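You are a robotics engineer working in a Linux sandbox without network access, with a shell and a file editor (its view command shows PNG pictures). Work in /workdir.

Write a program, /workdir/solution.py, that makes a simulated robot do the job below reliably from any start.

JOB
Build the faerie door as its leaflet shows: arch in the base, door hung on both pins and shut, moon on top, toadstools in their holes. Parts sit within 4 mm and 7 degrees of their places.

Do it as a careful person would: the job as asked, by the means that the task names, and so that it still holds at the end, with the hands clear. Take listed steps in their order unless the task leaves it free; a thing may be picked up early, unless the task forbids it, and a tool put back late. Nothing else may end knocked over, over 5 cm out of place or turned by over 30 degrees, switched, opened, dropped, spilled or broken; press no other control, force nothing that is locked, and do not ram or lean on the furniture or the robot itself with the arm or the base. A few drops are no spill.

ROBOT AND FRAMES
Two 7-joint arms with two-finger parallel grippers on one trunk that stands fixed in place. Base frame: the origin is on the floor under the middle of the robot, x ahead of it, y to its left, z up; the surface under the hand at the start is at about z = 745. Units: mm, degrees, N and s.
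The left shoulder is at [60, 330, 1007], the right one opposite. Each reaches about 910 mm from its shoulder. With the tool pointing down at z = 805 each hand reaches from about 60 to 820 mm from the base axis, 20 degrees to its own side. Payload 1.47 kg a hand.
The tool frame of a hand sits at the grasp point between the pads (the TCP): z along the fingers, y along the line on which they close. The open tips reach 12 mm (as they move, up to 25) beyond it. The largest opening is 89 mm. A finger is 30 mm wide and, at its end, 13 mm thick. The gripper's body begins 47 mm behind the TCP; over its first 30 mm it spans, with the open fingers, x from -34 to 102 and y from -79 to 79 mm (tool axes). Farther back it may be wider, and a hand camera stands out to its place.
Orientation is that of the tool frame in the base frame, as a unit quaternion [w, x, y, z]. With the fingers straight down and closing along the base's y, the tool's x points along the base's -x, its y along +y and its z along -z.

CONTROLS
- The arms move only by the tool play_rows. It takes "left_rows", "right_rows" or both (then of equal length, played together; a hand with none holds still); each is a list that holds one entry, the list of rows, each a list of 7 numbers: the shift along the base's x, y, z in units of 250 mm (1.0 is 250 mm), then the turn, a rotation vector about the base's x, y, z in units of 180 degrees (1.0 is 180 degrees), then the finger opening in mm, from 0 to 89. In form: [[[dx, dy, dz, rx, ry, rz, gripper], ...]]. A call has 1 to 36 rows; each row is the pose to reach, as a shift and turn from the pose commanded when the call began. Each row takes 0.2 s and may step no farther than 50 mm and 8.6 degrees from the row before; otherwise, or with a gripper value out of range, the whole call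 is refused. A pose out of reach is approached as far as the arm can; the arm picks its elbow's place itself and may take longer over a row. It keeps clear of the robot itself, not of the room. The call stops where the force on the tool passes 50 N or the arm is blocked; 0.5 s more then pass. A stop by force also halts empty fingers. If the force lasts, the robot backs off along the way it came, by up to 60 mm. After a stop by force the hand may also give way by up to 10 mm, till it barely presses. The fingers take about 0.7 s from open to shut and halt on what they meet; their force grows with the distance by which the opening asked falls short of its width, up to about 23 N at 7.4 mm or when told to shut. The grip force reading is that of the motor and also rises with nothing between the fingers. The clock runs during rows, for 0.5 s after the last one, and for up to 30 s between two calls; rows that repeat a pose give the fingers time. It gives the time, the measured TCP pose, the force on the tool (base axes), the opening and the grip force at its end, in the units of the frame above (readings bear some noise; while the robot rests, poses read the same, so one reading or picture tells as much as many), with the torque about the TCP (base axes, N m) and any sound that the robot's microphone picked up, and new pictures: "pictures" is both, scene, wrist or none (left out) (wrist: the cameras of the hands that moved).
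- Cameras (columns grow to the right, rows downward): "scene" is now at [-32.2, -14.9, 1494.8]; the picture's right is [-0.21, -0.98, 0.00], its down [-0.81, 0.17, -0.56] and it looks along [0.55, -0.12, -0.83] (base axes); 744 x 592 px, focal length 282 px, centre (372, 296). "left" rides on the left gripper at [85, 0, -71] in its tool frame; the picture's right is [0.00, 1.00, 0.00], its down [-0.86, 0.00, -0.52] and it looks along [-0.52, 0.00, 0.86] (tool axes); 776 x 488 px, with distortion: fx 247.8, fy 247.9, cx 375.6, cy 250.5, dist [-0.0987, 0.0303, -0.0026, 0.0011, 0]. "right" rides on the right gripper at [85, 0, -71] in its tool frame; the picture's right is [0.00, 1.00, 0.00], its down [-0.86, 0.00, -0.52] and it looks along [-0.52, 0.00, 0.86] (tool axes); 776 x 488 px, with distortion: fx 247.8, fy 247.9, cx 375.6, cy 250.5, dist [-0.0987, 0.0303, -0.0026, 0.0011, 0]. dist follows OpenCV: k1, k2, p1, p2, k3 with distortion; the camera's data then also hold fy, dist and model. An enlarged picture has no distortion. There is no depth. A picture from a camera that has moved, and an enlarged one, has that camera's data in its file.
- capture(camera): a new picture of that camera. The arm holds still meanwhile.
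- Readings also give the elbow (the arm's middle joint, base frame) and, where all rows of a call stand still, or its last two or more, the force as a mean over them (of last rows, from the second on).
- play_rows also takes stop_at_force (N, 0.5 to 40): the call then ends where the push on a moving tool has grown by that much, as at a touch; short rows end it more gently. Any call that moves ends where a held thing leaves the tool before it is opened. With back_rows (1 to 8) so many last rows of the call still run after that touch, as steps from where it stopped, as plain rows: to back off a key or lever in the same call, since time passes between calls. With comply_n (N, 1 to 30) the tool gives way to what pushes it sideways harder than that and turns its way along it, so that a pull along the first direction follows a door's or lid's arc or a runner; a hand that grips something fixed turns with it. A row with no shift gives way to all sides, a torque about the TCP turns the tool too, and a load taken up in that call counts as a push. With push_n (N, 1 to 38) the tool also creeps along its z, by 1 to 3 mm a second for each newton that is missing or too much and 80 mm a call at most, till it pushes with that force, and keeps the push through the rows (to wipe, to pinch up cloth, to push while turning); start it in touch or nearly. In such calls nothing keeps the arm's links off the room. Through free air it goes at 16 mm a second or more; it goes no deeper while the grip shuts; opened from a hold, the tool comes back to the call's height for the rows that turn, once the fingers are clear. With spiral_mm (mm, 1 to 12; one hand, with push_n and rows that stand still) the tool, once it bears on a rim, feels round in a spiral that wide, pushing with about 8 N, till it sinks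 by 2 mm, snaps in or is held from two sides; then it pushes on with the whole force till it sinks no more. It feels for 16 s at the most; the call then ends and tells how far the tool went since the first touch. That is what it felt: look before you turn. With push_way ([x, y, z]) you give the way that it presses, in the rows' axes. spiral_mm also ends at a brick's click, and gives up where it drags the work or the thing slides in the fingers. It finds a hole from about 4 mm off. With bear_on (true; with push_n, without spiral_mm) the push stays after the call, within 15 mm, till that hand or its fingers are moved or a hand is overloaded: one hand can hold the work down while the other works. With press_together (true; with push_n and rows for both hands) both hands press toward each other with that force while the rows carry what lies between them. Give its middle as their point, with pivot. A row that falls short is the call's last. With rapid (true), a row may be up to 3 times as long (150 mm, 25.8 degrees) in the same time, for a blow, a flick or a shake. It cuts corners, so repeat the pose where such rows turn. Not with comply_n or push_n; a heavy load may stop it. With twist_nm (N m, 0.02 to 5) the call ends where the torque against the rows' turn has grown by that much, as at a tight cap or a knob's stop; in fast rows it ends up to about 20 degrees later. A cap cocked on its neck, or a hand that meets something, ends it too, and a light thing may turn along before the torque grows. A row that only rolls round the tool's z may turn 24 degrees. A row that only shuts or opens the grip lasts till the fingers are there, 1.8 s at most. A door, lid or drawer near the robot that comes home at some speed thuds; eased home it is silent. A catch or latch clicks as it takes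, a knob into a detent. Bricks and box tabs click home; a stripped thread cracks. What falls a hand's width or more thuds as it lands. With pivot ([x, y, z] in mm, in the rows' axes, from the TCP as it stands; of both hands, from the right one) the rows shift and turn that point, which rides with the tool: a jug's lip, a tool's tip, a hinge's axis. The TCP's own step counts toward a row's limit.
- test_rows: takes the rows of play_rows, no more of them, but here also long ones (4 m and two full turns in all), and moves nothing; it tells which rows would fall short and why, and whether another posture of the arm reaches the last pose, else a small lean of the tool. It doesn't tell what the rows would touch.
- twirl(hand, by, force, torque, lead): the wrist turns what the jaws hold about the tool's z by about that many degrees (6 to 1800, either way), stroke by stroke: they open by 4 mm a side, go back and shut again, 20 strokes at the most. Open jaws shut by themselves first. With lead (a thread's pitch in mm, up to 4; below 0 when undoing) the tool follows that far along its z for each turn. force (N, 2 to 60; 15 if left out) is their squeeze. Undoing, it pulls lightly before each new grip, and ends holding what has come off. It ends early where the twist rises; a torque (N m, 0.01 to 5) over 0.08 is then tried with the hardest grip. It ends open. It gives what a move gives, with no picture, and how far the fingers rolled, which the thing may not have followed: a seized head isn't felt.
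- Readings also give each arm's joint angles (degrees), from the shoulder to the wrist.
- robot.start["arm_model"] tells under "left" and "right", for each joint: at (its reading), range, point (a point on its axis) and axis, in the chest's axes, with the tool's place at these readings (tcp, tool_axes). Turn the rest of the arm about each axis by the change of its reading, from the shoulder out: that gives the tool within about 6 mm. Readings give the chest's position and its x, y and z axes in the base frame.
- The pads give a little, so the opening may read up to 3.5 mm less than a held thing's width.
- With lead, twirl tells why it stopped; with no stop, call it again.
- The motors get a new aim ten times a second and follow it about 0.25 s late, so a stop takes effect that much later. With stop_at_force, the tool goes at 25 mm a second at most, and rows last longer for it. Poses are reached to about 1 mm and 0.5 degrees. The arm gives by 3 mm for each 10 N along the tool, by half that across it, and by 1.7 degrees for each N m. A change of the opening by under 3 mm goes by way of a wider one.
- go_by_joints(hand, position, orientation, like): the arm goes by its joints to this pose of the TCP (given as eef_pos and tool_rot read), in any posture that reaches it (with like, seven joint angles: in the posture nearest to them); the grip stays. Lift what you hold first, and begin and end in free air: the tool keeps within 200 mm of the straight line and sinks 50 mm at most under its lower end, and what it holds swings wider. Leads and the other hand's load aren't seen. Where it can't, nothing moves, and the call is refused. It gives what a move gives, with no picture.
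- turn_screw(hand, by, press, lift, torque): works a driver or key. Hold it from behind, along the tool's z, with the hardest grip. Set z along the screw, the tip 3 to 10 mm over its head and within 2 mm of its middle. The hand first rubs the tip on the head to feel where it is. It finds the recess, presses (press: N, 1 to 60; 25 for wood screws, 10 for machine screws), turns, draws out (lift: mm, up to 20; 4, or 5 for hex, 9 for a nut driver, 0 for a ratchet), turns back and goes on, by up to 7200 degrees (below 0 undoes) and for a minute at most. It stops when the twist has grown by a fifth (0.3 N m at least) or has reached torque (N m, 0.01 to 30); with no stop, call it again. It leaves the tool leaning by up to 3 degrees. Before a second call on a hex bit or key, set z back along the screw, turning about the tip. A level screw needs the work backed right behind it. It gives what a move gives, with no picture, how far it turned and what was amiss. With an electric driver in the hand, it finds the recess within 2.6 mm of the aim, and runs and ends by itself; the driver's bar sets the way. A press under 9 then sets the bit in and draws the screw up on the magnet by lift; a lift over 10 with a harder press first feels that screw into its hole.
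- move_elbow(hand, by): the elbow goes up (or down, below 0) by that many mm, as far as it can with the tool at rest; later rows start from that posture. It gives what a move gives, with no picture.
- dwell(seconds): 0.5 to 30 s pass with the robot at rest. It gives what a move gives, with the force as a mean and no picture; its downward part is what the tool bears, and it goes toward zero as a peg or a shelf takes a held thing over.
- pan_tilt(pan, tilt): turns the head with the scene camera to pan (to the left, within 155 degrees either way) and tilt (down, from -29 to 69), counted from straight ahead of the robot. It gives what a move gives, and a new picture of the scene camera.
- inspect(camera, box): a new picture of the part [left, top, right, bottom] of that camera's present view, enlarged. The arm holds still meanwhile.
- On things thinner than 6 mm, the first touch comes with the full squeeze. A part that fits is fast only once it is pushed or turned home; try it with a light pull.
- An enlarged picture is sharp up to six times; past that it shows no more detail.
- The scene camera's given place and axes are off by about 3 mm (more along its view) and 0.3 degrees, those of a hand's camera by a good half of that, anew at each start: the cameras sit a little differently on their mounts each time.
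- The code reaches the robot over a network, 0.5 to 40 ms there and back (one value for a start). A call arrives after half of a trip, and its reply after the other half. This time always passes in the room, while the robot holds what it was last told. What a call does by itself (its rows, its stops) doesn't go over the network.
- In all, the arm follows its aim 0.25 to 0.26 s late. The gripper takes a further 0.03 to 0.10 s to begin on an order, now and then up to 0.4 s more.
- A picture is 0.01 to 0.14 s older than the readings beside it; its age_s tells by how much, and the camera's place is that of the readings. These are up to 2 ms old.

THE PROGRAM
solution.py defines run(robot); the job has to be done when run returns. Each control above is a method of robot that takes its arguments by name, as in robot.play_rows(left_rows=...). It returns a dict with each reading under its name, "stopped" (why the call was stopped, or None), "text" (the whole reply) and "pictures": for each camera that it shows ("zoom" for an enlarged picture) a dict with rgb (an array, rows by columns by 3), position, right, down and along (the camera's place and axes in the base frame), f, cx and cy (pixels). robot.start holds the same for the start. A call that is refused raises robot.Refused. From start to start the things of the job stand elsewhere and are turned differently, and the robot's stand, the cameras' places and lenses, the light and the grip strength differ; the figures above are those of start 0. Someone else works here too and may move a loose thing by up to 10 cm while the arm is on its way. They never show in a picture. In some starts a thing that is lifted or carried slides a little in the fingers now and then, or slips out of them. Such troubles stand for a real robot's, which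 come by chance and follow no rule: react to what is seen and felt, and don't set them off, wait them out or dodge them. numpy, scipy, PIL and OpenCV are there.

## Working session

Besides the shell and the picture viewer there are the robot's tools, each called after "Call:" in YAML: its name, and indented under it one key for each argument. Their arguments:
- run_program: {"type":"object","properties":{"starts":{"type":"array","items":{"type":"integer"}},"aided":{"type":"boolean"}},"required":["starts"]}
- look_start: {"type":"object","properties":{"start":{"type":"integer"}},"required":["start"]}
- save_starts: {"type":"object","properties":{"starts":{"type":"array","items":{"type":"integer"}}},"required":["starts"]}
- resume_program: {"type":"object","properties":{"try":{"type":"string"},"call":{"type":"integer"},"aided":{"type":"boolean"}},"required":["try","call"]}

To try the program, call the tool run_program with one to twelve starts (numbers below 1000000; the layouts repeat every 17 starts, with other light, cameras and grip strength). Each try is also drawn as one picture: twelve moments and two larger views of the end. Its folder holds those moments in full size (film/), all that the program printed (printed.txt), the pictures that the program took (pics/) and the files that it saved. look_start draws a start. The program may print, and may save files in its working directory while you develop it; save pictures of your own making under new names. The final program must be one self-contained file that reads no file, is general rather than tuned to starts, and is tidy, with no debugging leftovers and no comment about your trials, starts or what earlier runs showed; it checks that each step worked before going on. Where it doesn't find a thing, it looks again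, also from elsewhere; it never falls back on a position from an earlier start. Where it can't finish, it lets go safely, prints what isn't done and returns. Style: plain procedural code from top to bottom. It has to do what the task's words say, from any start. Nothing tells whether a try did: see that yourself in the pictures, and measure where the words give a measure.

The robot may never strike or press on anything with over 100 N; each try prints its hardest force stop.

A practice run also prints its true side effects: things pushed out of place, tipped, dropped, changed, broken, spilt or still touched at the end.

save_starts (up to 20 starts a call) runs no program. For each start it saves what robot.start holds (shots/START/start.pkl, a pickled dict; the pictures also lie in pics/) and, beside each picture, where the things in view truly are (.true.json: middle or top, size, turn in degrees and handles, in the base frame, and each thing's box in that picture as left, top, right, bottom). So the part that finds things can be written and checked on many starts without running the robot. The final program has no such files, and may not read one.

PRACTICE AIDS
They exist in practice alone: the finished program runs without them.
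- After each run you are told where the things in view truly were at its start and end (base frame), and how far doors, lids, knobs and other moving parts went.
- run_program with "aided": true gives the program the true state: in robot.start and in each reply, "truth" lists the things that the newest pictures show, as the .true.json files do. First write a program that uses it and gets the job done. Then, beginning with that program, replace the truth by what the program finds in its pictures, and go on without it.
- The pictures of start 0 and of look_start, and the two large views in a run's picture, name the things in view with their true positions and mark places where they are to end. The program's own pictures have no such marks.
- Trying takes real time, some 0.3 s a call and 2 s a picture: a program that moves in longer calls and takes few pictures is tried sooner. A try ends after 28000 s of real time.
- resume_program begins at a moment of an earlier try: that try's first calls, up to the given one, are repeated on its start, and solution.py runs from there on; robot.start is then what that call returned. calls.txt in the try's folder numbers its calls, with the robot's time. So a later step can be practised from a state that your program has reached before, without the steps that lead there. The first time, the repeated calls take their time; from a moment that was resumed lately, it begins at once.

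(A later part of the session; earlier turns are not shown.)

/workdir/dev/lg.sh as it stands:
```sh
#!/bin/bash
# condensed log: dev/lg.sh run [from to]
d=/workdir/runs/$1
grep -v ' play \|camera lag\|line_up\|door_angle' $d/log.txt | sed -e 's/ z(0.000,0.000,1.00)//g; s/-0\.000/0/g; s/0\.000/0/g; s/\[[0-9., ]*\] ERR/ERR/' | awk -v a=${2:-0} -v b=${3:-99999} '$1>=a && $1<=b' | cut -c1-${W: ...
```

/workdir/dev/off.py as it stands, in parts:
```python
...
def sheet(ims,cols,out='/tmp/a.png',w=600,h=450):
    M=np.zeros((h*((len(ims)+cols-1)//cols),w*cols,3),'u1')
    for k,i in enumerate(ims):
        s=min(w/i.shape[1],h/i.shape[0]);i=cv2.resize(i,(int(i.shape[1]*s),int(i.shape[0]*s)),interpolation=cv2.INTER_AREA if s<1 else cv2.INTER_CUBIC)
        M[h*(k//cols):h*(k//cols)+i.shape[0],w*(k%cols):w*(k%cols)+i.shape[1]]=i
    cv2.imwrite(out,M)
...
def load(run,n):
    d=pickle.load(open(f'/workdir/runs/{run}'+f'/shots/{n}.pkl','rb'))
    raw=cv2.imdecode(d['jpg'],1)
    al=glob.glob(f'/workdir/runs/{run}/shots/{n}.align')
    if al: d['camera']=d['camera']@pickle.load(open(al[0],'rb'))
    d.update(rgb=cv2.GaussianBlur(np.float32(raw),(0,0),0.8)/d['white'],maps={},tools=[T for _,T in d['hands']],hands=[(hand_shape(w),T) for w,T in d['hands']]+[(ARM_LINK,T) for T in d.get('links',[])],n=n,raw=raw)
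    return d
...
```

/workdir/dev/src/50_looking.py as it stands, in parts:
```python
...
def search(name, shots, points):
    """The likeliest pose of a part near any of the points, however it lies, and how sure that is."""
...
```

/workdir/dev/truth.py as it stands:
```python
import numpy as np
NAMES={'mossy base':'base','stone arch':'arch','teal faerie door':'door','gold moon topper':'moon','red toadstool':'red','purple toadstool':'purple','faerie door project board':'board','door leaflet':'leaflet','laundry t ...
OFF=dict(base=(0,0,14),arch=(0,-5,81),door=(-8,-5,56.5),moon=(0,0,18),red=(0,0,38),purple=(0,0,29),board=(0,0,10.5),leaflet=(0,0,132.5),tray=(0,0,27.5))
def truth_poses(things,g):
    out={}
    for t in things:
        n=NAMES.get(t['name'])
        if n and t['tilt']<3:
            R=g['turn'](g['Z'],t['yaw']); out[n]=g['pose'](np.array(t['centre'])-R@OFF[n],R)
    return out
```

```bash
cd /workdir && grep -n "fit_part\|!!\|HEARD" runs/016_start16/log.txt | cut -c1-120; W=200 dev/lg.sh 016_start16 76 215 | cut -c1-200
```

```text
34: 38  177s  fit_part arch 
76: 70  303s  fit_part -> True
77: 70  303s  fit_part door 
177:155  589s    !! put the door left the fingers
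252:207  778s  fit_part -> True
253:207  778s  fit_part moon 
296:242  915s  fit_part -> True
297:242  915s  fit_part red 
341:279 1080s  fit_part -> True
342:279 1080s  fit_part purple 
383:315 1231s  fit_part -> True
396:322 1274s  fit_part door 
419:335 1347s  fit_part -> True
420:335 1347s  fit_part red 
427:339 1369s  fit_part -> True
 78  331s    measure door [#28,#29] <373.7,103.1,753.4 yaw-90.0 z(0.003,-0.006,1.00)> sure 0.70 moved ERR[-1.1 -0.3 -0.1] tilt0.4/0 yaw-0.0
 78  331s    measure door [#28,#29] <375.8,101.7,753.4 yaw88.9 z(-0.016,0.013,1.00)> sure 0.40 moved ERR[  9.7 -16.6   0.1] tilt1.2/0 yaw178.9
 78  331s   locate -> [#28,#29]
 78  333s    plan_move door -> [left,grasp(0, 0, 0)c4<0.0,0.0,104.4 yaw180.0 z(0,0,-1.00)>,goal(arch<-27.0,-59.3,18.0 yaw-70.0>)] (1.1s)
 78  333s   next_move door -> [door,left,grasp(0, 0, 0)c4<0.0,0.0,104.4 yaw180.0 z(0,0,-1.00)>,goal(arch<-27.0,-59.3,18.0 yaw-70.0>)] (1.1s)
 78  333s   take left door grasp(0, 0, 0)c4<0.0,0.0,104.4 yaw180.0 z(0,0,-1.00)> 
 80  345s    measure door [#30] <374.6,102.8,753.4 yaw-90.2 z(0.003,-0.006,1.00)> sure 0.74 moved ERR[-0.2 -0.6 -0.1] tilt0.4/0 yaw-0.2
 88  360s   put left goal(arch<-27.0,-59.3,18.0 yaw-70.0>) 
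 91  379s    measure arch [#31] <514.4,-96.1,767.6 yaw-171.6 z(0.004,0.001,1.00)> sure 0.76 moved ERR[-0.2  0.2  0.6] tilt0.2/0 yaw0.4
 91  379s    measure arch [#31] <514.4,-96.1,767.6 yaw-171.6 z(0.004,0.001,1.00)> sure 0.75 moved ERR[-0.2  0.2  0.6] tilt0.2/0 yaw0.4
 94  385s     hold door #32 [0.78, 0.74] shift [-0.1 -0.3  0. ] turn [ 0.4 -0.5 -0.1] ERR[ 0.2 -0.4 -0.3] tilt0.6/1 yaw0.3
 98  395s    lower left goal(arch<-27.0,-59.3,18.0 yaw-70.0>) 
106  421s     measure arch [#35] <514.3,-96.3,767.6 yaw-171.6 z(0.004,0.001,1.00)> sure 0.02 moved ERR[-1.3  7.  -0.4] tilt0.2/6 yaw0.4
106  421s     measure arch [#35] <514.6,-96.0,767.6 yaw-171.6 z(0.004,0.001,1.00)> sure 0.00 moved ERR[-0.9  7.3 -0.4] tilt0.3/6 yaw0.4
109  426s     hold door #36 [0.15, 0.16] shift [-2.2  0.2  2.3] turn [-0.1 -1.6  0. ] ERR[-0.1 -0.1  1.8] tilt1.3/1 yaw0.0
109  426s    lower -> False
111  434s    measure arch [#39] <514.3,-95.0,767.6 yaw-171.5 z(0.003,0.003,1.00)> sure 0.03 moved ERR[-1.3  8.5 -0.4] tilt0.3/5 yaw0.5
111  434s    measure arch [#39] <514.3,-98.1,767.6 yaw-171.9 z(0.004,-0.002,1.00)> sure 0.07 moved ERR[-1.3  4.9 -0.4] tilt0.2/5 yaw0.1
111  434s    locate arch 
115  467s     measure arch [#40,#41] <515.2,-100.2,769.4 yaw-173.3 z(0.001,0.009,1.00)> sure 0.12 moved ERR[-0.5  3.8  1.3] tilt0.5/5 yaw-1.3
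115  467s     measure arch [#40,#41] <513.9,-101.0,771.1 yaw6.6 z(0.024,0.014,1.00)> sure 0.13 moved ERR[ 1.5 -9.1  3.2] tilt1.6/5 yaw178.6
115  469s     search arch -> [<515.2,-95.8,767.8 yaw-171.7 z(0.010,-0.092,1.00)>,0.57] (1.9s)
115  469s    locate -> [#40,#41]
117  488s    measure arch [#42] <514.6,-95.8,767.7 yaw-171.7 z(0.011,-0.092,1.00)> sure 0.74 moved ERR[-0.4 -0.1 -0. ] tilt5.3/5 yaw0.3
117  488s    measure arch [#42] <514.6,-95.8,767.7 yaw-171.7 z(0.011,-0.092,1.00)> sure 0.74 moved ERR[-0.4 -0.1 -0. ] tilt5.3/5 yaw0.3
120  494s     hold door #43 [0.82, 0.73] shift [ 5.4 -0.3 10. ] turn [ 0.1  2.9 -0. ] ERR[-0.2 -0.2 -0.5] tilt2.9/2 yaw0.6
126  504s     hold door #46 [0.81, 0.72] shift [-0.1  0.   0.5] turn [ 0.   0.3 -0.1] ERR[ 0.1  0.7 -1.5] tilt5.1/5 yaw0.7
130  513s    lower left goal(arch<-27.0,-59.3,18.0 yaw-70.0>) 
134  525s     hold door #49 [0.61, 0.57] shift [ 1.5  0.2 -0.1] turn [-0.1 -0.4 -0.1] ERR[ 0.8 -2.1 -1.1] tilt5.4/5 yaw0.6
134  525s    lower -> True
134  525s    let_go left 
136  531s   locate door 
140  550s    measure door [#52,#53] <531.1,-34.3,782.7 yaw119.4 z(0.016,-0.020,1.00)> sure 0.32 moved ERR[ 1.3 -4.  -1.1] tilt1.5/3 yaw-0.6
140  550s    measure door [#52,#53] <530.8,-33.4,784.1 yaw-61.5 z(0.039,-0.123,0.99)> sure 0.15 moved ERR[-14.2   0.2   1. ] tilt7.4/3 yaw178.5
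140  555s    search door -> [<528.2,-33.0,885.7 yaw113.4 z(-0.003,-0.019,-1.00)>,0.26] (5.3s)
140  555s   locate -> [#52,#53]
140  555s   measure arch [#52,#53] <514.4,-93.5,768.0 yaw-171.6 z(0.021,-0.106,0.99)> sure 0.13 moved ERR[ 2.2 -9.8  1.2] tilt6.2/4 yaw0.4
140  555s    plan_move door -> [right,grasp(0, 0, 0)c4<0.0,0.0,104.4 yaw180.0 z(0,0,-1.00)>,goal(arch<-27.0,-59.3,18.0 yaw-70.0>)] (0.2s)
140  555s   next_move door -> [door,right,grasp(0, 0, 0)c4<0.0,0.0,104.4 yaw180.0 z(0,0,-1.00)>,goal(arch<-27.0,-59.3,18.0 yaw-70.0>)] (0.2s)
140  555s   take right door grasp(0, 0, 0)c4<0.0,0.0,104.4 yaw180.0 z(0,0,-1.00)> 
145  570s    measure door [#54] <531.4,-31.5,782.7 yaw120.1 z(0.016,-0.020,1.00)> sure 0.52 moved ERR[ 1.6 -1.  -1.1] tilt1.5/3 yaw0.1
154  586s   put right goal(arch<-27.0,-59.3,18.0 yaw-70.0>) 
155  589s    !! put the door left the fingers
155  589s   recover 
156  590s   locate door 
156  590s    survey 
164  617s     measure board [#55,#56,#57] <413.9,-26.1,744.8 yaw-90.6 z(0,0,1.00)> sure 0.33 moved ERR[-0.1  0.9  0.3] tilt0.0/0 yaw-0.6
168  630s     measure base [#55,#56,#57] <509.4,-65.7,753.9 yaw-172.1 z(0,0,1.00)> sure 0.60 moved ERR[-1.6  0.3 -0.1] tilt0.0/0 yaw-0.1
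168  630s     align base [ 1.1  0.2 -1.7] [-0.01, -0.03, 0.23] 0.58
168  630s     search_flat leaflet -> [<698.7,177.7,744.8 yaw-66.6 z(0,0,1.00)>,0.06] (0.4s)
168  634s     search door -> [<534.0,-26.9,781.5 yaw132.3 z(-0.112,-0.091,0.99)>,0.66] (3.7s)
168  634s     measure red [#55,#56,#57,#58] <300.5,-32.2,752.2 yaw22.0 z(0.018,0.010,1.00)> sure 0.64 moved ERR[-0.8  0.2 -1.8] tilt1.2/0 yaw-148.0
168  634s     measure purple [#55,#56,#57,#58] <235.3,-279.7,742.7 yaw59.7 z(-0.007,-0.035,1.00)> sure 0.57 moved ERR[-0.9  1.2 -2.3] tilt2.1/0 yaw-36.3
168  634s     measure moon [#55,#56,#57,#58] <343.3,-331.6,744.1 yaw161.5 z(0.006,-0.018,1.00)> sure 0.41 moved ERR[-1.5  0.1 -0.9] tilt1.1/0 yaw-179.5
168  635s     measure arch [#55,#56,#57,#58] <514.2,-97.2,766.8 yaw-172.1 z(0.005,-0.025,1.00)> sure 0.61 moved ERR[-0.2 -1.  -0.1] tilt1.5/1 yaw-0.1
168  635s     measure arch [#55,#56,#57,#58] <513.4,-96.9,765.4 yaw8.0 z(0.022,-0.029,1.00)> sure 0.49 moved ERR[  2.1 -13.5  -1.8] tilt2.1/1 yaw-180.0
173  655s    measure door [#59,#60] <533.1,-26.7,781.3 yaw131.7 z(-0.099,-0.087,0.99)> sure 0.75 moved ERR[-0.5 -0.3 -1. ] tilt7.6/8 yaw-0.3
173  656s    measure door [#59,#60] <533.0,-26.8,781.1 yaw-48.4 z(-0.097,-0.086,0.99)> sure 0.58 moved ERR[-18.5   5.   -2.5] tilt7.4/8 yaw179.6
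173  656s   locate -> [#59,#60]
173  656s   measure arch [#59,#60] <514.2,-97.1,767.0 yaw-171.9 z(0.002,-0.020,1.00)> sure 0.79 moved ERR[-0.5 -0.5  0.1] tilt1.1/1 yaw0.1
173  656s    plan_move door -> [right,grasp(0, 10, 0)c5<1.1,0.0,104.3 yaw180.0 z(-0.174,0,-0.98)>,goal(arch<-27.0,-59.3,18.0 yaw-70.0>)] (0.2s)
173  656s   next_move door -> [door,right,grasp(0, 10, 0)c5<1.1,0.0,104.3 yaw180.0 z(-0.174,0,-0.98)>,goal(arch<-27.0,-59.3,18.0 yaw-70.0>)] (0.2s)
173  656s   take right door grasp(0, 10, 0)c5<1.1,0.0,104.3 yaw180.0 z(-0.174,0,-0.98)> 
175  668s    measure door [#61] <532.8,-26.2,781.3 yaw131.8 z(-0.099,-0.087,0.99)> sure 0.76 moved ERR[-0.7  0.2 -1. ] tilt7.6/8 yaw-0.2
180  682s   put right goal(arch<-27.0,-59.3,18.0 yaw-70.0>) 
182  689s    measure arch [#62] <513.8,-96.2,766.9 yaw-172.0 z(0,-0.007,1.00)> sure 0.76 moved ERR[-0.1  0.5 -0. ] tilt0.4/0 yaw0.0
182  689s    measure arch [#62] <513.8,-96.2,766.9 yaw-172.0 z(0,-0.007,1.00)> sure 0.77 moved ERR[-0.   0.5 -0. ] tilt0.4/0 yaw0.0
185  697s     hold door #63 [0.83, 0.81] shift [-0.2 -0.3 -1.2] turn [ 0.4 -1.  -0.3] ERR[-0.2 -0.6  0. ] tilt2.5/2 yaw0.3
189  706s    lower right goal(arch<-27.0,-59.3,18.0 yaw-70.0>) 
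193  720s     hold door #66 [0.8, 0.82] shift [-0.   0.  -0.6] turn [-0.  -0.2 -0. ] ERR[ 0.1 -0.3  0.8] tilt0.7/0 yaw-0.1
193  720s    lower -> True
193  720s    let_go right 
195  726s   locate door 
199  740s    measure door [#69,#70] <532.7,-35.1,782.2 yaw117.7 z(-0.012,0.044,1.00)> sure 0.67 moved ERR[ 0.2 -0.3 -1. ] tilt2.6/3 yaw-0.3
199  740s    measure door [#69,#70] <532.7,-35.1,782.3 yaw-62.2 z(-0.012,0.045,1.00)> sure 0.53 moved ERR[-16.1   9.2  -1.5] tilt2.7/3 yaw179.8
199  740s   locate -> [#69,#70]
199  740s   measure arch [#69,#70] <514.1,-96.9,766.9 yaw-171.8 z(-0.004,0.026,1.00)> sure 0.75 moved ERR[-0.2 -0.5 -0.3] tilt1.5/2 yaw0.2
199  740s   shut_door 
203  762s   locate door 
207  778s    measure door [#71,#72] <513.2,-82.6,784.8 yaw-173.9 z(-0.019,-0.008,1.00)> sure 0.83 moved ERR[ 0.5  0.7 -0.6] tilt1.2/1 yaw-0.9
207  778s    measure door [#71,#72] <513.3,-83.1,784.5 yaw6.2 z(-0.020,-0.004,1.00)> sure 0.59 moved ERR[-14.3 -11.1  -1.2] tilt1.2/1 yaw179.2
207  778s   locate -> [#71,#72]
207  778s   measure arch [#71,#72] <514.5,-96.6,767.0 yaw-171.9 z(-0.002,-0.002,1.00)> sure 0.84 moved ERR[0.4 0.4 0. ] tilt0.2/0 yaw0.1
207  778s  fit_part -> True
207  778s  fit_part moon 
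207  778s   locate moon 
211  794s    measure moon [#73,#74] <344.8,-331.5,745.1 yaw160.7 z(-0.005,-0.024,1.00)> sure 0.65 moved ERR[-0.2  0.1  0. ] tilt1.4/0 yaw179.7
211  794s   locate -> [#73,#74]
215  815s    search_flat tray -> [<427.6,-528.6,744.8 yaw-90.5 z(0,0,1.00)>,0.30] (0.4s)
215  818s    plan_move moon -> [right,grasp(2, 20, 180)c7<0.0,-2.6,37.1 yaw-90.0 z(0,0.342,-0.94)>,goal(arch<0.0,0.0,153.0 yaw0.0>)] (2.9s)
215  818s   next_move moon -> [moon,right,grasp(2, 20, 180)c7<0.0,-2.6,37.1 yaw-90.0 z(0,0.342,-0.94)>,goal(arch<0.0,0.0,153.0 yaw0.0>)] (23.3s)
215  818s   take right moon grasp(2, 20, 180)c7<0.0,-2.6,37.1 yaw-90.0 z(0,0.342,-0.94)> 
```

```bash
cd /workdir && awk '$1>=94 && $1<=156' runs/016_start16/log.txt | grep "play\|lower" | cut -c1-220; W=200 dev/lg.sh 016_start16 315 350 | cut -c1-200
```

```text
 95  389s     play l 5 <530.3,-12.9,910.3 yaw-61.7 z(-0.006,-0.012,-1.00)> e [ 1.1  0.  -1.2] 0.2 F [-0.2  0.  -0.2] w 6.2 q [ 43  25  -9  94   5  61 -29] 5  
 96  392s     play l 5 <533.2,-32.7,909.3 yaw-61.7 z(-0.006,-0.012,-1.00)> e [ 0.1 -0.7 -0.9] 0.4 F [-0.2  0.6 -1.6] w 6.2 q [ 44  27  -8  90   5  63 -27] 5  
 97  394s     play l 1 <533.2,-32.7,909.3 yaw-61.7 z(-0.006,-0.012,-1.00)> e [ 0.2  1.  -0.1] 0.1 F [ 0.6 -0.6 -0.4] w 6.2 q [ 44  27  -8  90   5  63 -28] 5  
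 98  395s     play l 1 <533.2,-32.7,909.3 yaw-61.7 z(-0.006,-0.012,-1.00)> e [-1.2  0.2 -0.2] 0.1 F [-0.3 -0.3 -0.1] w 6.2 q [ 44  27  -8  90   5  63 -27] 5  
 98  395s    lower left goal(arch<-27.0,-59.3,18.0 yaw-70.0 z(0.000,0.000,1.00)>) 
 99  397s     play l 15 <533.1,-32.7,887.3 yaw-61.7 z(-0.006,-0.012,-1.00)> e [-0.8  0.1 20.4] 0.1 F [-0.9 -0.4  0.1] w 6.2 q [ 44  27  -8  91   5  62 -28] 3 ose now lies on the row's line, as far along as the tool got 
100  401s     play l 18 <534.9,-32.7,887.3 yaw-61.7 z(-0.006,-0.012,-1.00)> e [ 1.  -0.1 20.2] 0.5 F [0.1 0.4 0.7] w 6.2 q [ 43  28  -8  90   5  62 -28] 3 ose now lies on the row's line, as far along as the tool got 
101  405s     play l 18 <531.3,-32.7,887.3 yaw-61.7 z(-0.006,-0.012,-1.00)> e [-1.  -0.3 20.6] 0.4 F [-0.5 -0.1  0.3] w 6.2 q [ 44  27  -8  91   5  62 -27] 3 ose now lies on the row's line, as far along as the tool got 
102  409s     play l 18 <534.0,-31.2,887.3 yaw-61.7 z(-0.006,-0.012,-1.00)> e [-0.9  0.1 20.4] 0.2 F [-0.9  0.5  0.8] w 6.2 q [ 43  27  -8  91   5  62 -28] 3 ose now lies on the row's line, as far along as the tool got 
103  412s     play l 18 <532.2,-34.3,887.3 yaw-61.7 z(-0.006,-0.012,-1.00)> e [ 1.3  1.1 20.6] 0.2 F [ 0.  -0.5 -0.7] w 6.2 q [ 43  28  -8  90   5  63 -27] 3 ose now lies on the row's line, as far along as the tool got 
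104  416s     play l 18 <532.2,-31.2,887.3 yaw-61.7 z(-0.006,-0.012,-1.00)> e [-0.4 -0.9 20.3] 0.4 F [-0.2  0.4  0.2] w 6.2 q [ 43  27  -8  91   5  62 -27] 3 ose now lies on the row's line, as far along as the tool got 
105  419s     play l 18 <534.0,-34.3,887.3 yaw-61.7 z(-0.006,-0.012,-1.00)> e [ 0.2 -0.6 19.8] 0.5 F [0.7 0.2 0.5] w 6.2 q [ 43  27  -7  90   5  62 -27] 3 ose now lies on the row's line, as far along as the tool got 
109  426s    lower -> False
110  432s    play l 11 <530.0,-12.1,921.6 yaw-61.6 z(0.008,-0.036,-1.00)> e [-1.9  0.2  0.4] 0.3 F [0.5 0.6 0. ] w 6.2 q [ 42  22  -8  96   5  61 -29]   
112  449s     play l 30 <449.8,-134.4,1044.9 yaw-150.0 z(0.224,0.129,-0.97)> e [ 0.7  1.3 -0.9] 0.2 F [-0.1  0.3 -1. ] w 6.2 q [ 50  25   8  72 -19  82 -90]   
114  466s     play l 33 <534.3,-106.3,1057.7 yaw-30.0 z(0.000,0.000,-1.00)> e [0.3 0.2 1.3] 0.3 F [ 0.3  0.2 -0.6] w 6.2 q [46 44 -9 39  6 98 10]   
116  486s    play l 27 <532.0,-27.2,936.7 yaw-61.7 z(0.002,0.057,-1.00)> e [ 0.7 -0.9 -1. ] 0.3 F [-0.3 -0.4 -0.3] w 6.2 q [ 42  27  -5  86   0  70 -24]   
121  496s     play l 1 <531.6,-27.6,938.7 yaw-61.7 z(-0.025,0.100,-0.99)> e [-0.4  0.5 -1.3] 0.3 F [-0.7  0.4 -0.8] w 6.2 q [ 42  29  -5  82  -2  74 -24] 5  
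122  497s     play l 1 <531.6,-27.6,938.7 yaw-61.7 z(-0.025,0.100,-0.99)> e [-0.1  0.5  0.9] 0.3 F [-0.3  1.8 -0.2] w 6.2 q [ 42  29  -5  82  -1  74 -23] 5  
123  499s     play l 1 <531.6,-27.6,938.7 yaw-61.7 z(-0.025,0.100,-0.99)> e [-0.  -0.7  0.7] 0.3 F [-0.7  0.2 -0.3] w 6.2 q [ 42  29  -5  81  -1  74 -23] 5  
127  508s     play l 3 <532.0,-27.4,930.2 yaw-61.8 z(-0.028,0.105,-0.99)> e [-0.1  0.   0.2] 0.4 F [ 0.9  0.6 -0.2] w 6.2 q [ 44  30  -7  82   0  74 -25] 5  
128  511s     play l 6 <534.8,-47.0,927.3 yaw-61.8 z(-0.028,0.105,-0.99)> e [ 1.8 -0.4 -0.2] 0.3 F [0.  0.2 0.9] w 6.2 q [ 45  33  -7  77   0  75 -23] 5  
129  512s     play l 1 <534.8,-47.0,927.3 yaw-61.8 z(-0.028,0.105,-0.99)> e [-0.9  0.5 -1.1] 0.3 F [ 0.4 -0.2 -0.9] w 6.2 q [ 45  33  -7  77   0  75 -23] 5  
130  513s     play l 1 <534.8,-47.0,927.3 yaw-61.8 z(-0.028,0.105,-0.99)> e [ 0.3 -0.2 -0.4] 0.2 F [-0.8  0.1  0.4] w 6.2 q [ 45  33  -7  77   0  75 -23] 5  
130  513s    lower left goal(arch<-27.0,-59.3,18.0 yaw-70.0 z(0.000,0.000,1.00)>) 
131  520s     play l 15 <534.6,-45.2,905.4 yaw-61.8 z(-0.028,0.105,-0.99)> e [-0.9  0.9  1.6] 0.3 F [-0.6 -0.5 -0.5] w 6.2 q [ 44  33  -7  80   0  71 -23] 3  
134  525s    lower -> True
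135  528s     play l 6 <533.7,-44.3,907.0 yaw-61.7 z(-0.026,0.100,-0.99)> e [ 0.1 -0.1  0.1] 0.0 F [ 0.4 -0.6 -0.4] w 20.1 q [ 44  33  -7  80   0  71 -23]   
136  531s     play l 7 <534.8,-48.4,947.8 yaw-61.7 z(-0.026,0.100,-0.99)> e [-0.3 -1.2  1.2] 0.0 F [1.  0.2 0.6] w 20.1 q [ 44  33  -6  74   0  78 -23]   
137  538s    play l 26 <561.2,-39.7,974.1 yaw-0.0 z(-0.259,0.000,-0.97)> e [-0.1  0.9 -1.5] 0.4 F [-0.5 -0.2  0.8] w 88.8 q [ 37  51 -11  40  16 103  31]   
139  548s    play l 34 <532.3,-12.5,974.1 yaw90.0 z(-0.000,-0.259,-0.97)> e [ 0.9 -0.6  0.5] 0.2 F [-0.9  0.1  0.6] w 88.8 q [ 55  17 -27  98  24  60 109]   
141  561s    play l 5 <533.1,-5.4,1023.6 yaw90.0 z(0.003,-0.258,-0.97)> e [ 1.1  0.7 -1. ] 0.0 F [-0.6 -0.2 -0.3] w 88.8 q [ 54  15 -27  93  22  67 111]   
144  569s    play r 9 <533.6,-37.6,940.6 yaw-60.6 z(-0.016,0.020,-1.00)> e [ 1.  -1.2  1.9] 0.1 F [ 0.  -0.4  1.2] w 20.6 q [30 18  1 98  1 64 91]   
146  571s    play r 2 <533.8,-34.4,930.6 yaw-59.9 z(-0.016,0.020,-1.00)> e [-0.8  1.1 -1. ] 0.2 F [ 0.7 -0.3  0.4] w 20.6 q [31 19  1 99  1 62 91]   
147  572s    play r 1 <533.8,-34.4,930.6 yaw-59.9 z(-0.016,0.020,-1.00)> e [ 0.7 -0.6 -0.2] 0.3 F [-0.4  0.7  0.4] w 20.6 q [30 19  1 99  2 62 90]   
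148  573s    play r 1 <533.8,-34.4,930.6 yaw-59.9 z(-0.016,0.020,-1.00)> e [-0.4  0.4 -0.6] 0.2 F [ 0.1 -0.4 -0.2] w 20.6 q [31 19  1 99  2 62 90]   
149  576s    play r 11 <533.1,-33.6,887.0 yaw-59.9 z(-0.016,0.020,-1.00)> e [-0.5 -0.1 -0.9] 0.5 F [-0.2 -0.4  0.1] w 20.6 q [ 31  22   1 102   1  56  91] 4  
150  578s    play r 1 <533.1,-33.6,887.0 yaw-59.9 z(-0.016,0.020,-1.00)> e [-0.3  0.2  0.8] 0.5 F [-0.2 -0.1  0.9] w 20.6 q [ 31  21   1 103   1  56  91] 4  
151  578s    play r 1 <533.1,-33.6,887.0 yaw-59.9 z(-0.016,0.020,-1.00)> e [ 0.6 -0.1  0.6] 0.3 F [0.3 0.  0.8] w 20.6 q [ 30  21   1 102   2  56  90] 4  
152  579s    play r 1 <533.1,-33.6,887.0 yaw-59.9 z(-0.016,0.020,-1.00)> e [-0.7 -0.6 -0.9] 0.4 F [-0.1  0.4 -0.1] w 20.6 q [ 31  21   1 103   1  56  91] 4  
153  582s    play r 6 <532.4,-34.2,886.1 yaw-60.2 z(-0.017,0.014,-1.00)> e [0.1 0.3 0.3] 0.0 F [0.1 0.2 0.3] w 6.1 q [ 31  21   1 102   1  56  91]   
154  586s    play r 12 <529.6,-14.2,913.3 yaw-60.2 z(-0.017,0.014,-1.00)> e [0.4 0.4 0.9] 0.0 F [-0.2  0.2 -0.1] w 6.1 q [32 21  1 98  1 61 93]   
156  590s    play r 7 <531.1,-32.4,1023.7 yaw-61.6 z(-0.014,0.090,-1.00)> e [  0.8   3.3 -80.4] 0.1 F [-0.2 -0.1 -0.1] w 0.0 q [ 29  17   2 100   5  61  90]  ng left the tool 
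315 1231s    measure purple [#113,#114] <578.6,-25.0,767.3 yaw148.6 z(-0.009,-0.034,1.00)> sure 0.90 moved ERR[0.3 0.  0.3] tilt2.0/0 yaw52.6
315 1231s   locate -> [#113,#114]
315 1231s   measure base [#113,#114] <510.0,-65.9,753.8 yaw-171.1 z(0,0,1.00)> sure 0.70 moved ERR[ 0.   0.1 -0.2] tilt0.0/0 yaw-0.1
315 1231s  fit_part -> True
315 1231s  unfinished 
322 1273s   measure base [#115,#116,#117] <509.7,-65.4,753.9 yaw-171.2 z(0,0,1.00)> sure 0.52 moved ERR[-0.3  0.6 -0.1] tilt0.0/0 yaw-0.2
322 1273s   measure arch [#115,#116,#117] <513.6,-96.8,767.8 yaw-171.1 z(0.002,-0.001,1.00)> sure 0.61 moved ERR[-0.3  0.3  0.8] tilt0.1/0 yaw-0.1
322 1273s   measure door [#115,#116,#117] <513.2,-82.8,786.2 yaw-173.9 z(-0.023,0.005,1.00)> sure 0.56 moved ERR[0.3 0.3 0.8] tilt1.4/1 yaw0.1
322 1274s   measure moon [#115,#116,#117] <513.9,-97.2,919.9 yaw-170.9 z(-0.008,0.004,1.00)> sure 0.48 moved ERR[-0.2  0.8 -0.1] tilt0.5/0 yaw-178.9
322 1274s   measure red [#115,#116,#117] <440.6,-47.8,766.9 yaw-171.2 z(-0.016,-0.038,1.00)> sure 0.51 moved ERR[ 1.   0.7 -0.1] tilt2.3/0 yaw15.8
322 1274s   measure purple [#115,#116,#117] <578.2,-26.1,767.2 yaw148.5 z(-0.007,-0.011,1.00)> sure 0.66 moved ERR[-0.  -0.5  0.2] tilt0.8/0 yaw52.5
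322 1274s  unfinished -> [door,red]
322 1274s  fit_part door 
322 1274s   locate door 
326 1294s    measure door [#118,#119] <512.8,-83.4,784.7 yaw-173.9 z(-0.022,-0.001,1.00)> sure 0.78 moved ERR[ 0.  -0.6 -0.6] tilt1.3/1 yaw0.1
326 1294s    measure door [#118,#119] <512.8,-83.5,784.5 yaw6.1 z(-0.021,0.001,1.00)> sure 0.70 moved ERR[-14.8 -12.3  -1.1] tilt1.2/1 yaw-179.9
326 1294s   locate -> [#118,#119]
326 1294s   measure arch [#118,#119] <514.0,-97.8,767.5 yaw-171.0 z(0.002,-0.001,1.00)> sure 0.79 moved ERR[ 0.1 -0.6  0.5] tilt0.1/0 yaw0.0
326 1294s   shut_door 
331 1327s   locate door 
335 1346s    measure door [#120,#121] <513.0,-85.9,785.6 yaw-170.6 z(-0.020,-0.003,1.00)> sure 0.65 moved ERR[-0.   0.2  0.2] tilt1.1/1 yaw-0.6
335 1346s    measure door [#120,#121] <513.4,-86.2,784.8 yaw8.9 z(-0.020,0,1.00)> sure 0.62 moved ERR[-13.8 -12.4  -0.9] tilt1.2/1 yaw178.9
335 1347s   locate -> [#120,#121]
335 1347s   measure arch [#120,#121] <514.1,-96.8,767.5 yaw-171.2 z(-0.001,-0.006,1.00)> sure 0.74 moved ERR[ 0.1 -0.   0.6] tilt0.3/0 yaw-0.2
335 1347s  fit_part -> True
335 1347s  fit_part red 
335 1347s   locate red 
339 1369s    measure red [#122,#123] <439.8,-48.4,766.2 yaw-171.2 z(-0.015,-0.027,1.00)> sure 0.78 moved ERR[ 0.2  0.5 -0.9] tilt1.8/0 yaw15.8
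339 1369s   locate -> [#122,#123]
339 1369s   measure base [#122,#123] <509.1,-64.9,754.0 yaw-171.1 z(0,0,1.00)> sure 0.76 moved ERR[-0.9  1.1 -0. ] tilt0.0/0 yaw-0.1
339 1369s  fit_part -> True
339 1369s  unfinished 
346 1410s   measure base [#124,#125,#126] <509.8,-65.3,754.0 yaw-171.3 z(0,0,1.00)> sure 0.61 moved ERR[-0.2  0.7  0. ] tilt0.0/0 yaw-0.3
346 1411s   measure arch [#124,#125,#126] <513.6,-97.5,767.7 yaw-171.0 z(0.004,0.007,1.00)> sure 0.60 moved ERR[-0.   0.2  0.7] tilt0.4/0 yaw0.0
346 1411s   measure door [#124,#125,#126] <513.4,-85.0,786.3 yaw-170.1 z(-0.019,0,1.00)> sure 0.57 moved ERR[0.3 1.3 0.9] tilt1.1/1 yaw-0.1
346 1411s   measure moon [#124,#125,#126] <514.1,-96.9,920.5 yaw-171.3 z(-0.005,-0.011,1.00)> sure 0.51 moved ERR[0.  0.9 0.5] tilt0.7/0 yaw-179.3
346 1411s   measure red [#124,#125,#126] <440.0,-48.0,766.9 yaw-171.2 z(-0.008,-0.027,1.00)> sure 0.62 moved ERR[ 0.7  0.9 -0.1] tilt1.6/0 yaw15.8
346 1411s   measure purple [#124,#125,#126] <578.1,-26.5,767.1 yaw148.5 z(-0.007,0.007,1.00)> sure 0.72 moved ERR[-0.1 -0.3  0.1] tilt0.6/0 yaw52.5
346 1411s  unfinished -> []
348 1417s  END arch <1.1,32.4,13.7 yaw0.3 z(-0.005,-0.006,1.00)>
348 1417s  END door <-1.6,-12.3,18.6 yaw0.9 z(0.023,0.003,1.00)>
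348 1417s  END moon <0.2,0.4,152.8 yaw-0.3 z(0.012,0.016,1.00)>
348 1417s  END red <66.4,-27.6,12.8 yaw0.1 z(0.012,0.026,1.00)>
348 1417s  END purple <-73.4,-28.0,13.0 yaw-40.2 z(0.006,-0.008,1.00)>
```

```bash
cd /workdir && cat > /tmp/t.py <<'E'
exec(open('/workdir/dev/off.py').read())
ims=[]
for n in (32,33,34,36,37,38,46,49,52):
    d=load('016_start16',n); im=(np.clip(d['rgb']*.7,0,1)**.75*255).astype('u1')[...,::-1].copy(); cv2.putText(im,str(n),(5,25),0,.8,(0,0,255),2); ims.append(im)
sheet(ims,3,w=620,h=420)
E
python3 /tmp/t.py
```

```text
(no output)
```

View /tmp/a.png

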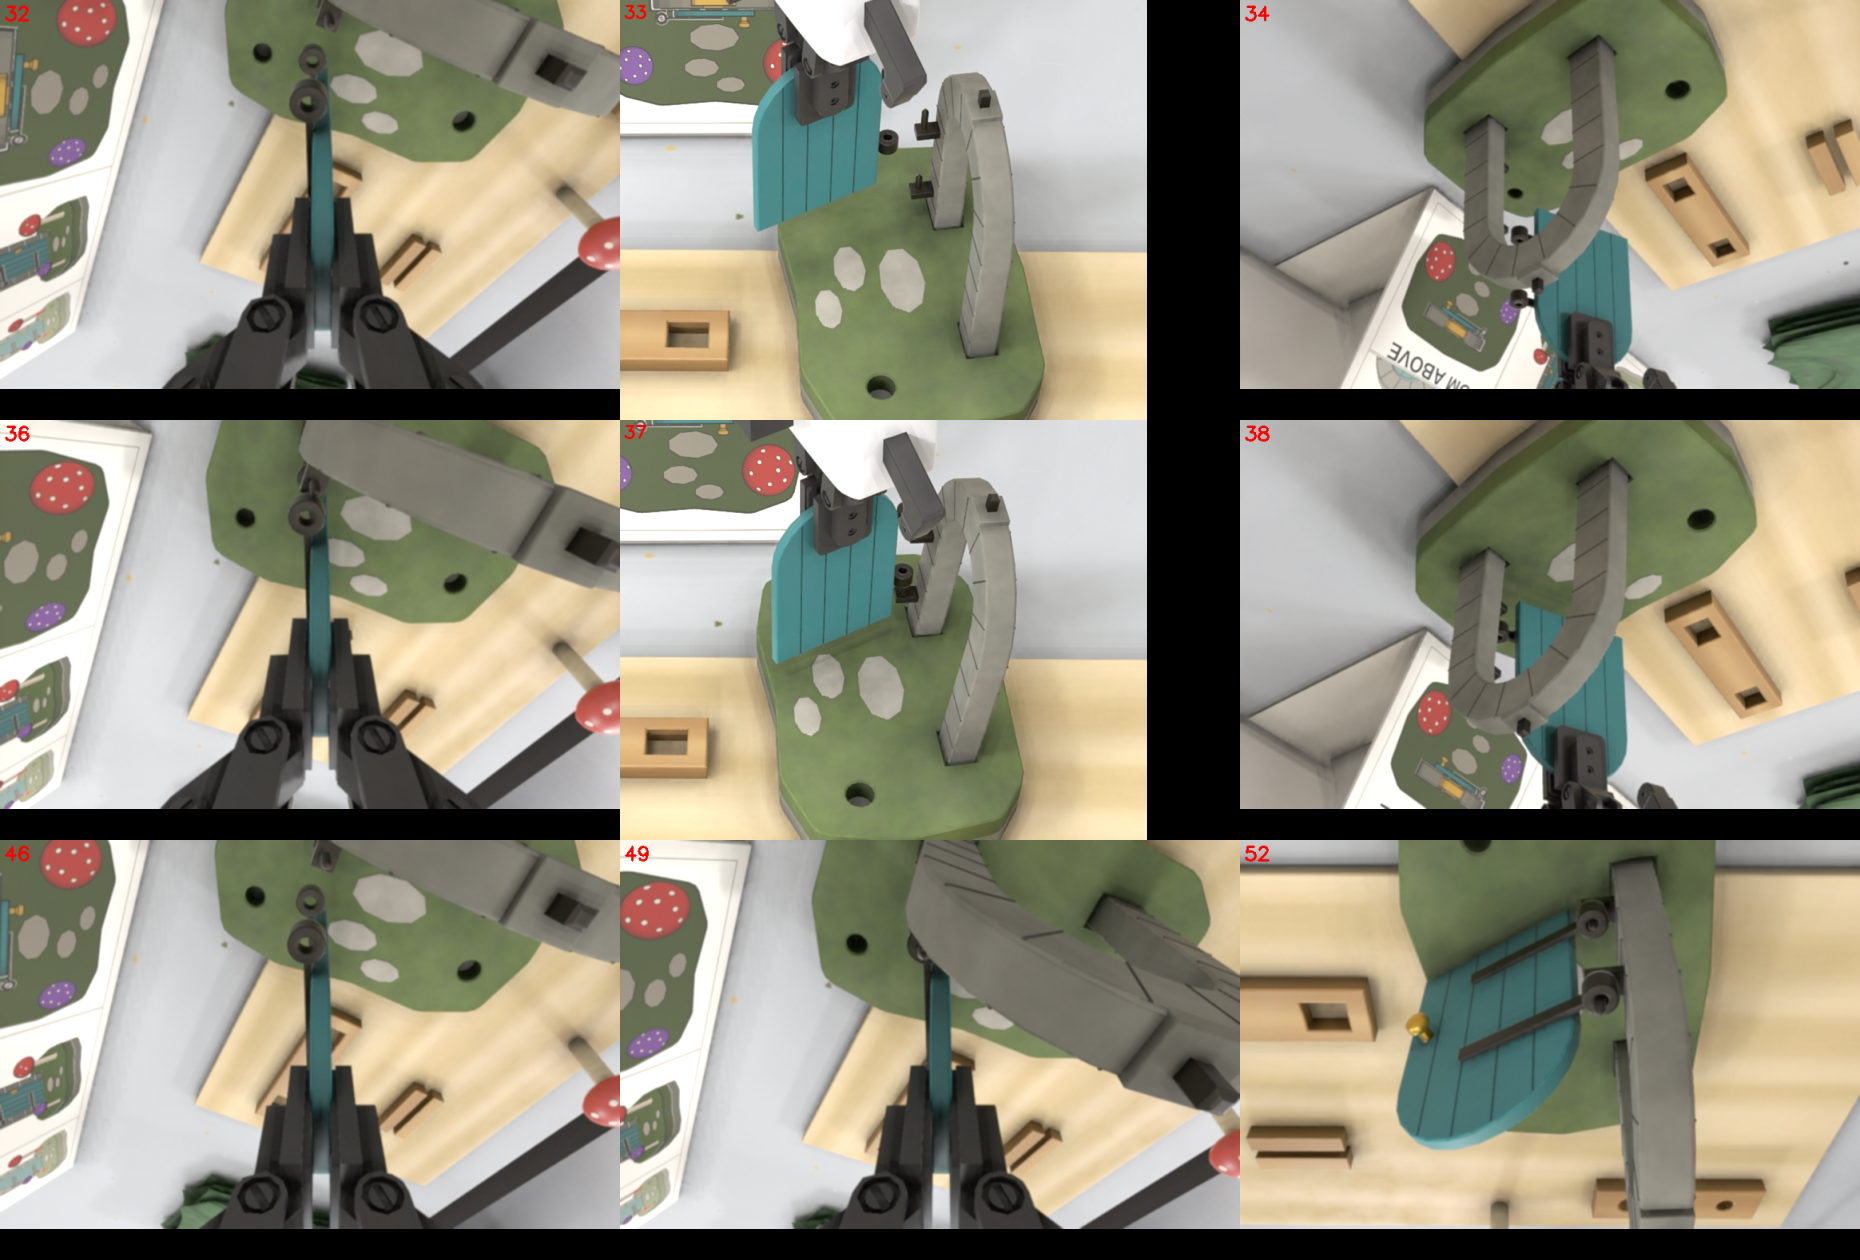

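```bash
cd /workdir && cat > dev/stat.py <<'E'
"""per run: the lowerings, slides and setbacks"""
import sys,re,glob
for d in sorted(glob.glob(f'/workdir/runs/{sys.argv[1]}_start*')):
    L=open(d+'/log.txt').read().split('\n');out=[];cur=None;part=''
    for l in L:
        w=l.split()
        if len(w)<3: continue
        if w[2]=='take': part=w[4];out.append('|'+part+':'+w[3][0]+re.sub(' ','',re.search(r'\(.*?\)',l).group(0)))
        if w[2]=='put' and 'board' in l: out.append('toboard')
        if w[2]=='lower' and w[3]!='->': cur=[]
        elif w[2]=='lower': out.append(('ok' if w[4]=='True' else 'MISS')+'['+' '.join(cur)+']');cur=None
        elif w[2]=='play' and cur is not None: cur.append(('S' if 'SPIRAL' in l else '')+re.search(r' e \[(.*?)\]',l).group(1).split()[2])
        elif w[2]=='hold':
            s=[float(v) for v in re.search(r'shift \[(.*?)\]',l).group(1).split()];t=[float(v) for v in re.search(r'turn \[(.*?)\]',l).group(1).split()]
            if max(map(abs,s))>2.5 or max(map(abs,t))>3.5: out.append(f'slid({max(map(abs,s)):.0f}mm,{max(map(abs,t)):.0f}d)')
        elif w[2]=='!!': out.append('!!'+' '.join(w[4:]));cur=None
        elif w[2] in('shut_door','survey','put_down') and len(w)<5: out.append(w[2])
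        elif w[2]=='unfinished' and len(w)>3: out.append('left'+w[4])
    print(d.split('/')[-1],' '.join(out)[:int(sys.argv[2]) if len(sys.argv)>2 else 900])
E
python3 dev/stat.py 016
```

```text
016_start1 survey |arch:l(0,0,0) ok[2.6] |door:l(0,0,0) slid(25mm,0d) ok[3.6] shut_door |moon:l(2,0,180) !!the moon left the fingers survey |moon:l(2,-70,180) slid(2mm,5d) ok[3.1] |red:r(0,0,180) ok[1.7] |purple:r(0,0,0) !!the purple left the fingers survey |purple:l(0,70,0) !!there is no clear path to the purple |purple:l(0,70,0) !!there is no clear path to the purple |purple:l(0,70,0) !!there is no clear path to the purple |purple:l(0,70,0) !!there is no clear path to the purple |purple:l(0,70,0) !!there is no clear path to the purple |purple:l(0,70,0) !!there is no clear path to the purple |purple:l(0,70,0) !!there is no clear path to the purple |purple:l(0,70,0) !!there is no clear path to the purple |purple:l(0,70,0) !!there is no clear path to the purple |purple:l(0,70,0) !!there is no clear path to the purple |purple:l(0,70,0) !!there is no clear path to the purple |purple:l(0,70,0) !!there 
016_start11 survey |arch:l(0,0,0) ok[2.4] |door:l(0,0,0) ok[3.9] shut_door |moon:r(2,0,0) ok[2.9] |red:r(0,-10,0) ok[2.6] |purple:l(0,0,0) ok[2.8] left[purple] left[red] left[red]
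016_start14 survey |arch:r(0,0,0) ok[2.9] |door:r(0,0,0) ok[2.8] shut_door |moon:r(2,-10,0) ok[2.3] |red:r(0,0,0) slid(10mm,9d) MISS[-0.1] ok[1.7] |purple:r(0,0,0) ok[2.] left[]
016_start15 survey |arch:l(0,0,0) ok[3.1] |door:l(0,0,0) ok[3.] shut_door |moon:r(2,0,180) ok[1.9] |red:r(1,-80,180) ok[13.8 1.2] |purple:l(0,0,0) ok[2.5] left[purple] left[purple] left[door,purple]
016_start16 survey |arch:l(0,0,0) ok[3.1] |door:l(0,0,0) MISS[20.4 20.2 20.6 20.4 20.6 20.3 19.8] slid(10mm,3d) ok[1.6] |door:r(0,0,0) !!the door left the fingers survey |door:r(0,10,0) ok[3.] shut_door |moon:r(2,20,180) ok[3.2] |red:r(0,0,0) slid(4mm,4d) slid(3mm,3d) ok[14.7 S-12.5] |purple:l(0,0,180) ok[2.9] left[door,red] shut_door left[]
016_start5 survey |arch:r(0,0,0) ok[3.2] |door:r(0,0,0) ok[3.1] shut_door survey |moon:r(2,60,180) ok[2.4] |red:r(0,0,180) slid(4mm,3d) MISS[3.1] slid(4mm,3d) slid(3mm,3d) MISS[3.2] slid(3mm,3d) slid(3mm,3d) MISS[3.1] slid(3mm,2d) slid(3mm,3d) MISS[2.9] slid(3mm,3d) slid(4mm,3d) MISS[2.9] !!the red does not go in put_down toboard slid(3mm,3d) ok[3.] |red:r(0,-10,180) ok[2.] |purple:r(0,0,0) ok[2.5] left[door] shut_door left[]
016_start6 survey |arch:r(0,0,0) ok[2.1] |door:r(0,0,0) ok[2.7] shut_door |red:r(1,-80,0) toboard ok[2.2] |moon:l(0,50,0) toboard ok[3.3] |moon:r(2,0,180) ok[2.4] |red:r(0,-30,180) ok[1.5] |purple:r(0,10,0) ok[2.4] left[door] shut_door left[]
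016_start7 survey |arch:l(0,0,0) ok[2.6] |door:r(0,0,0) ok[3.1] shut_door |moon:r(2,0,0) ok[2.5] |red:r(0,0,0) ok[1.8] |red:r(0,0,180) slid(3mm,3d) ok[2.9] |purple:r(0,0,0) ok[2.4] left[]
```

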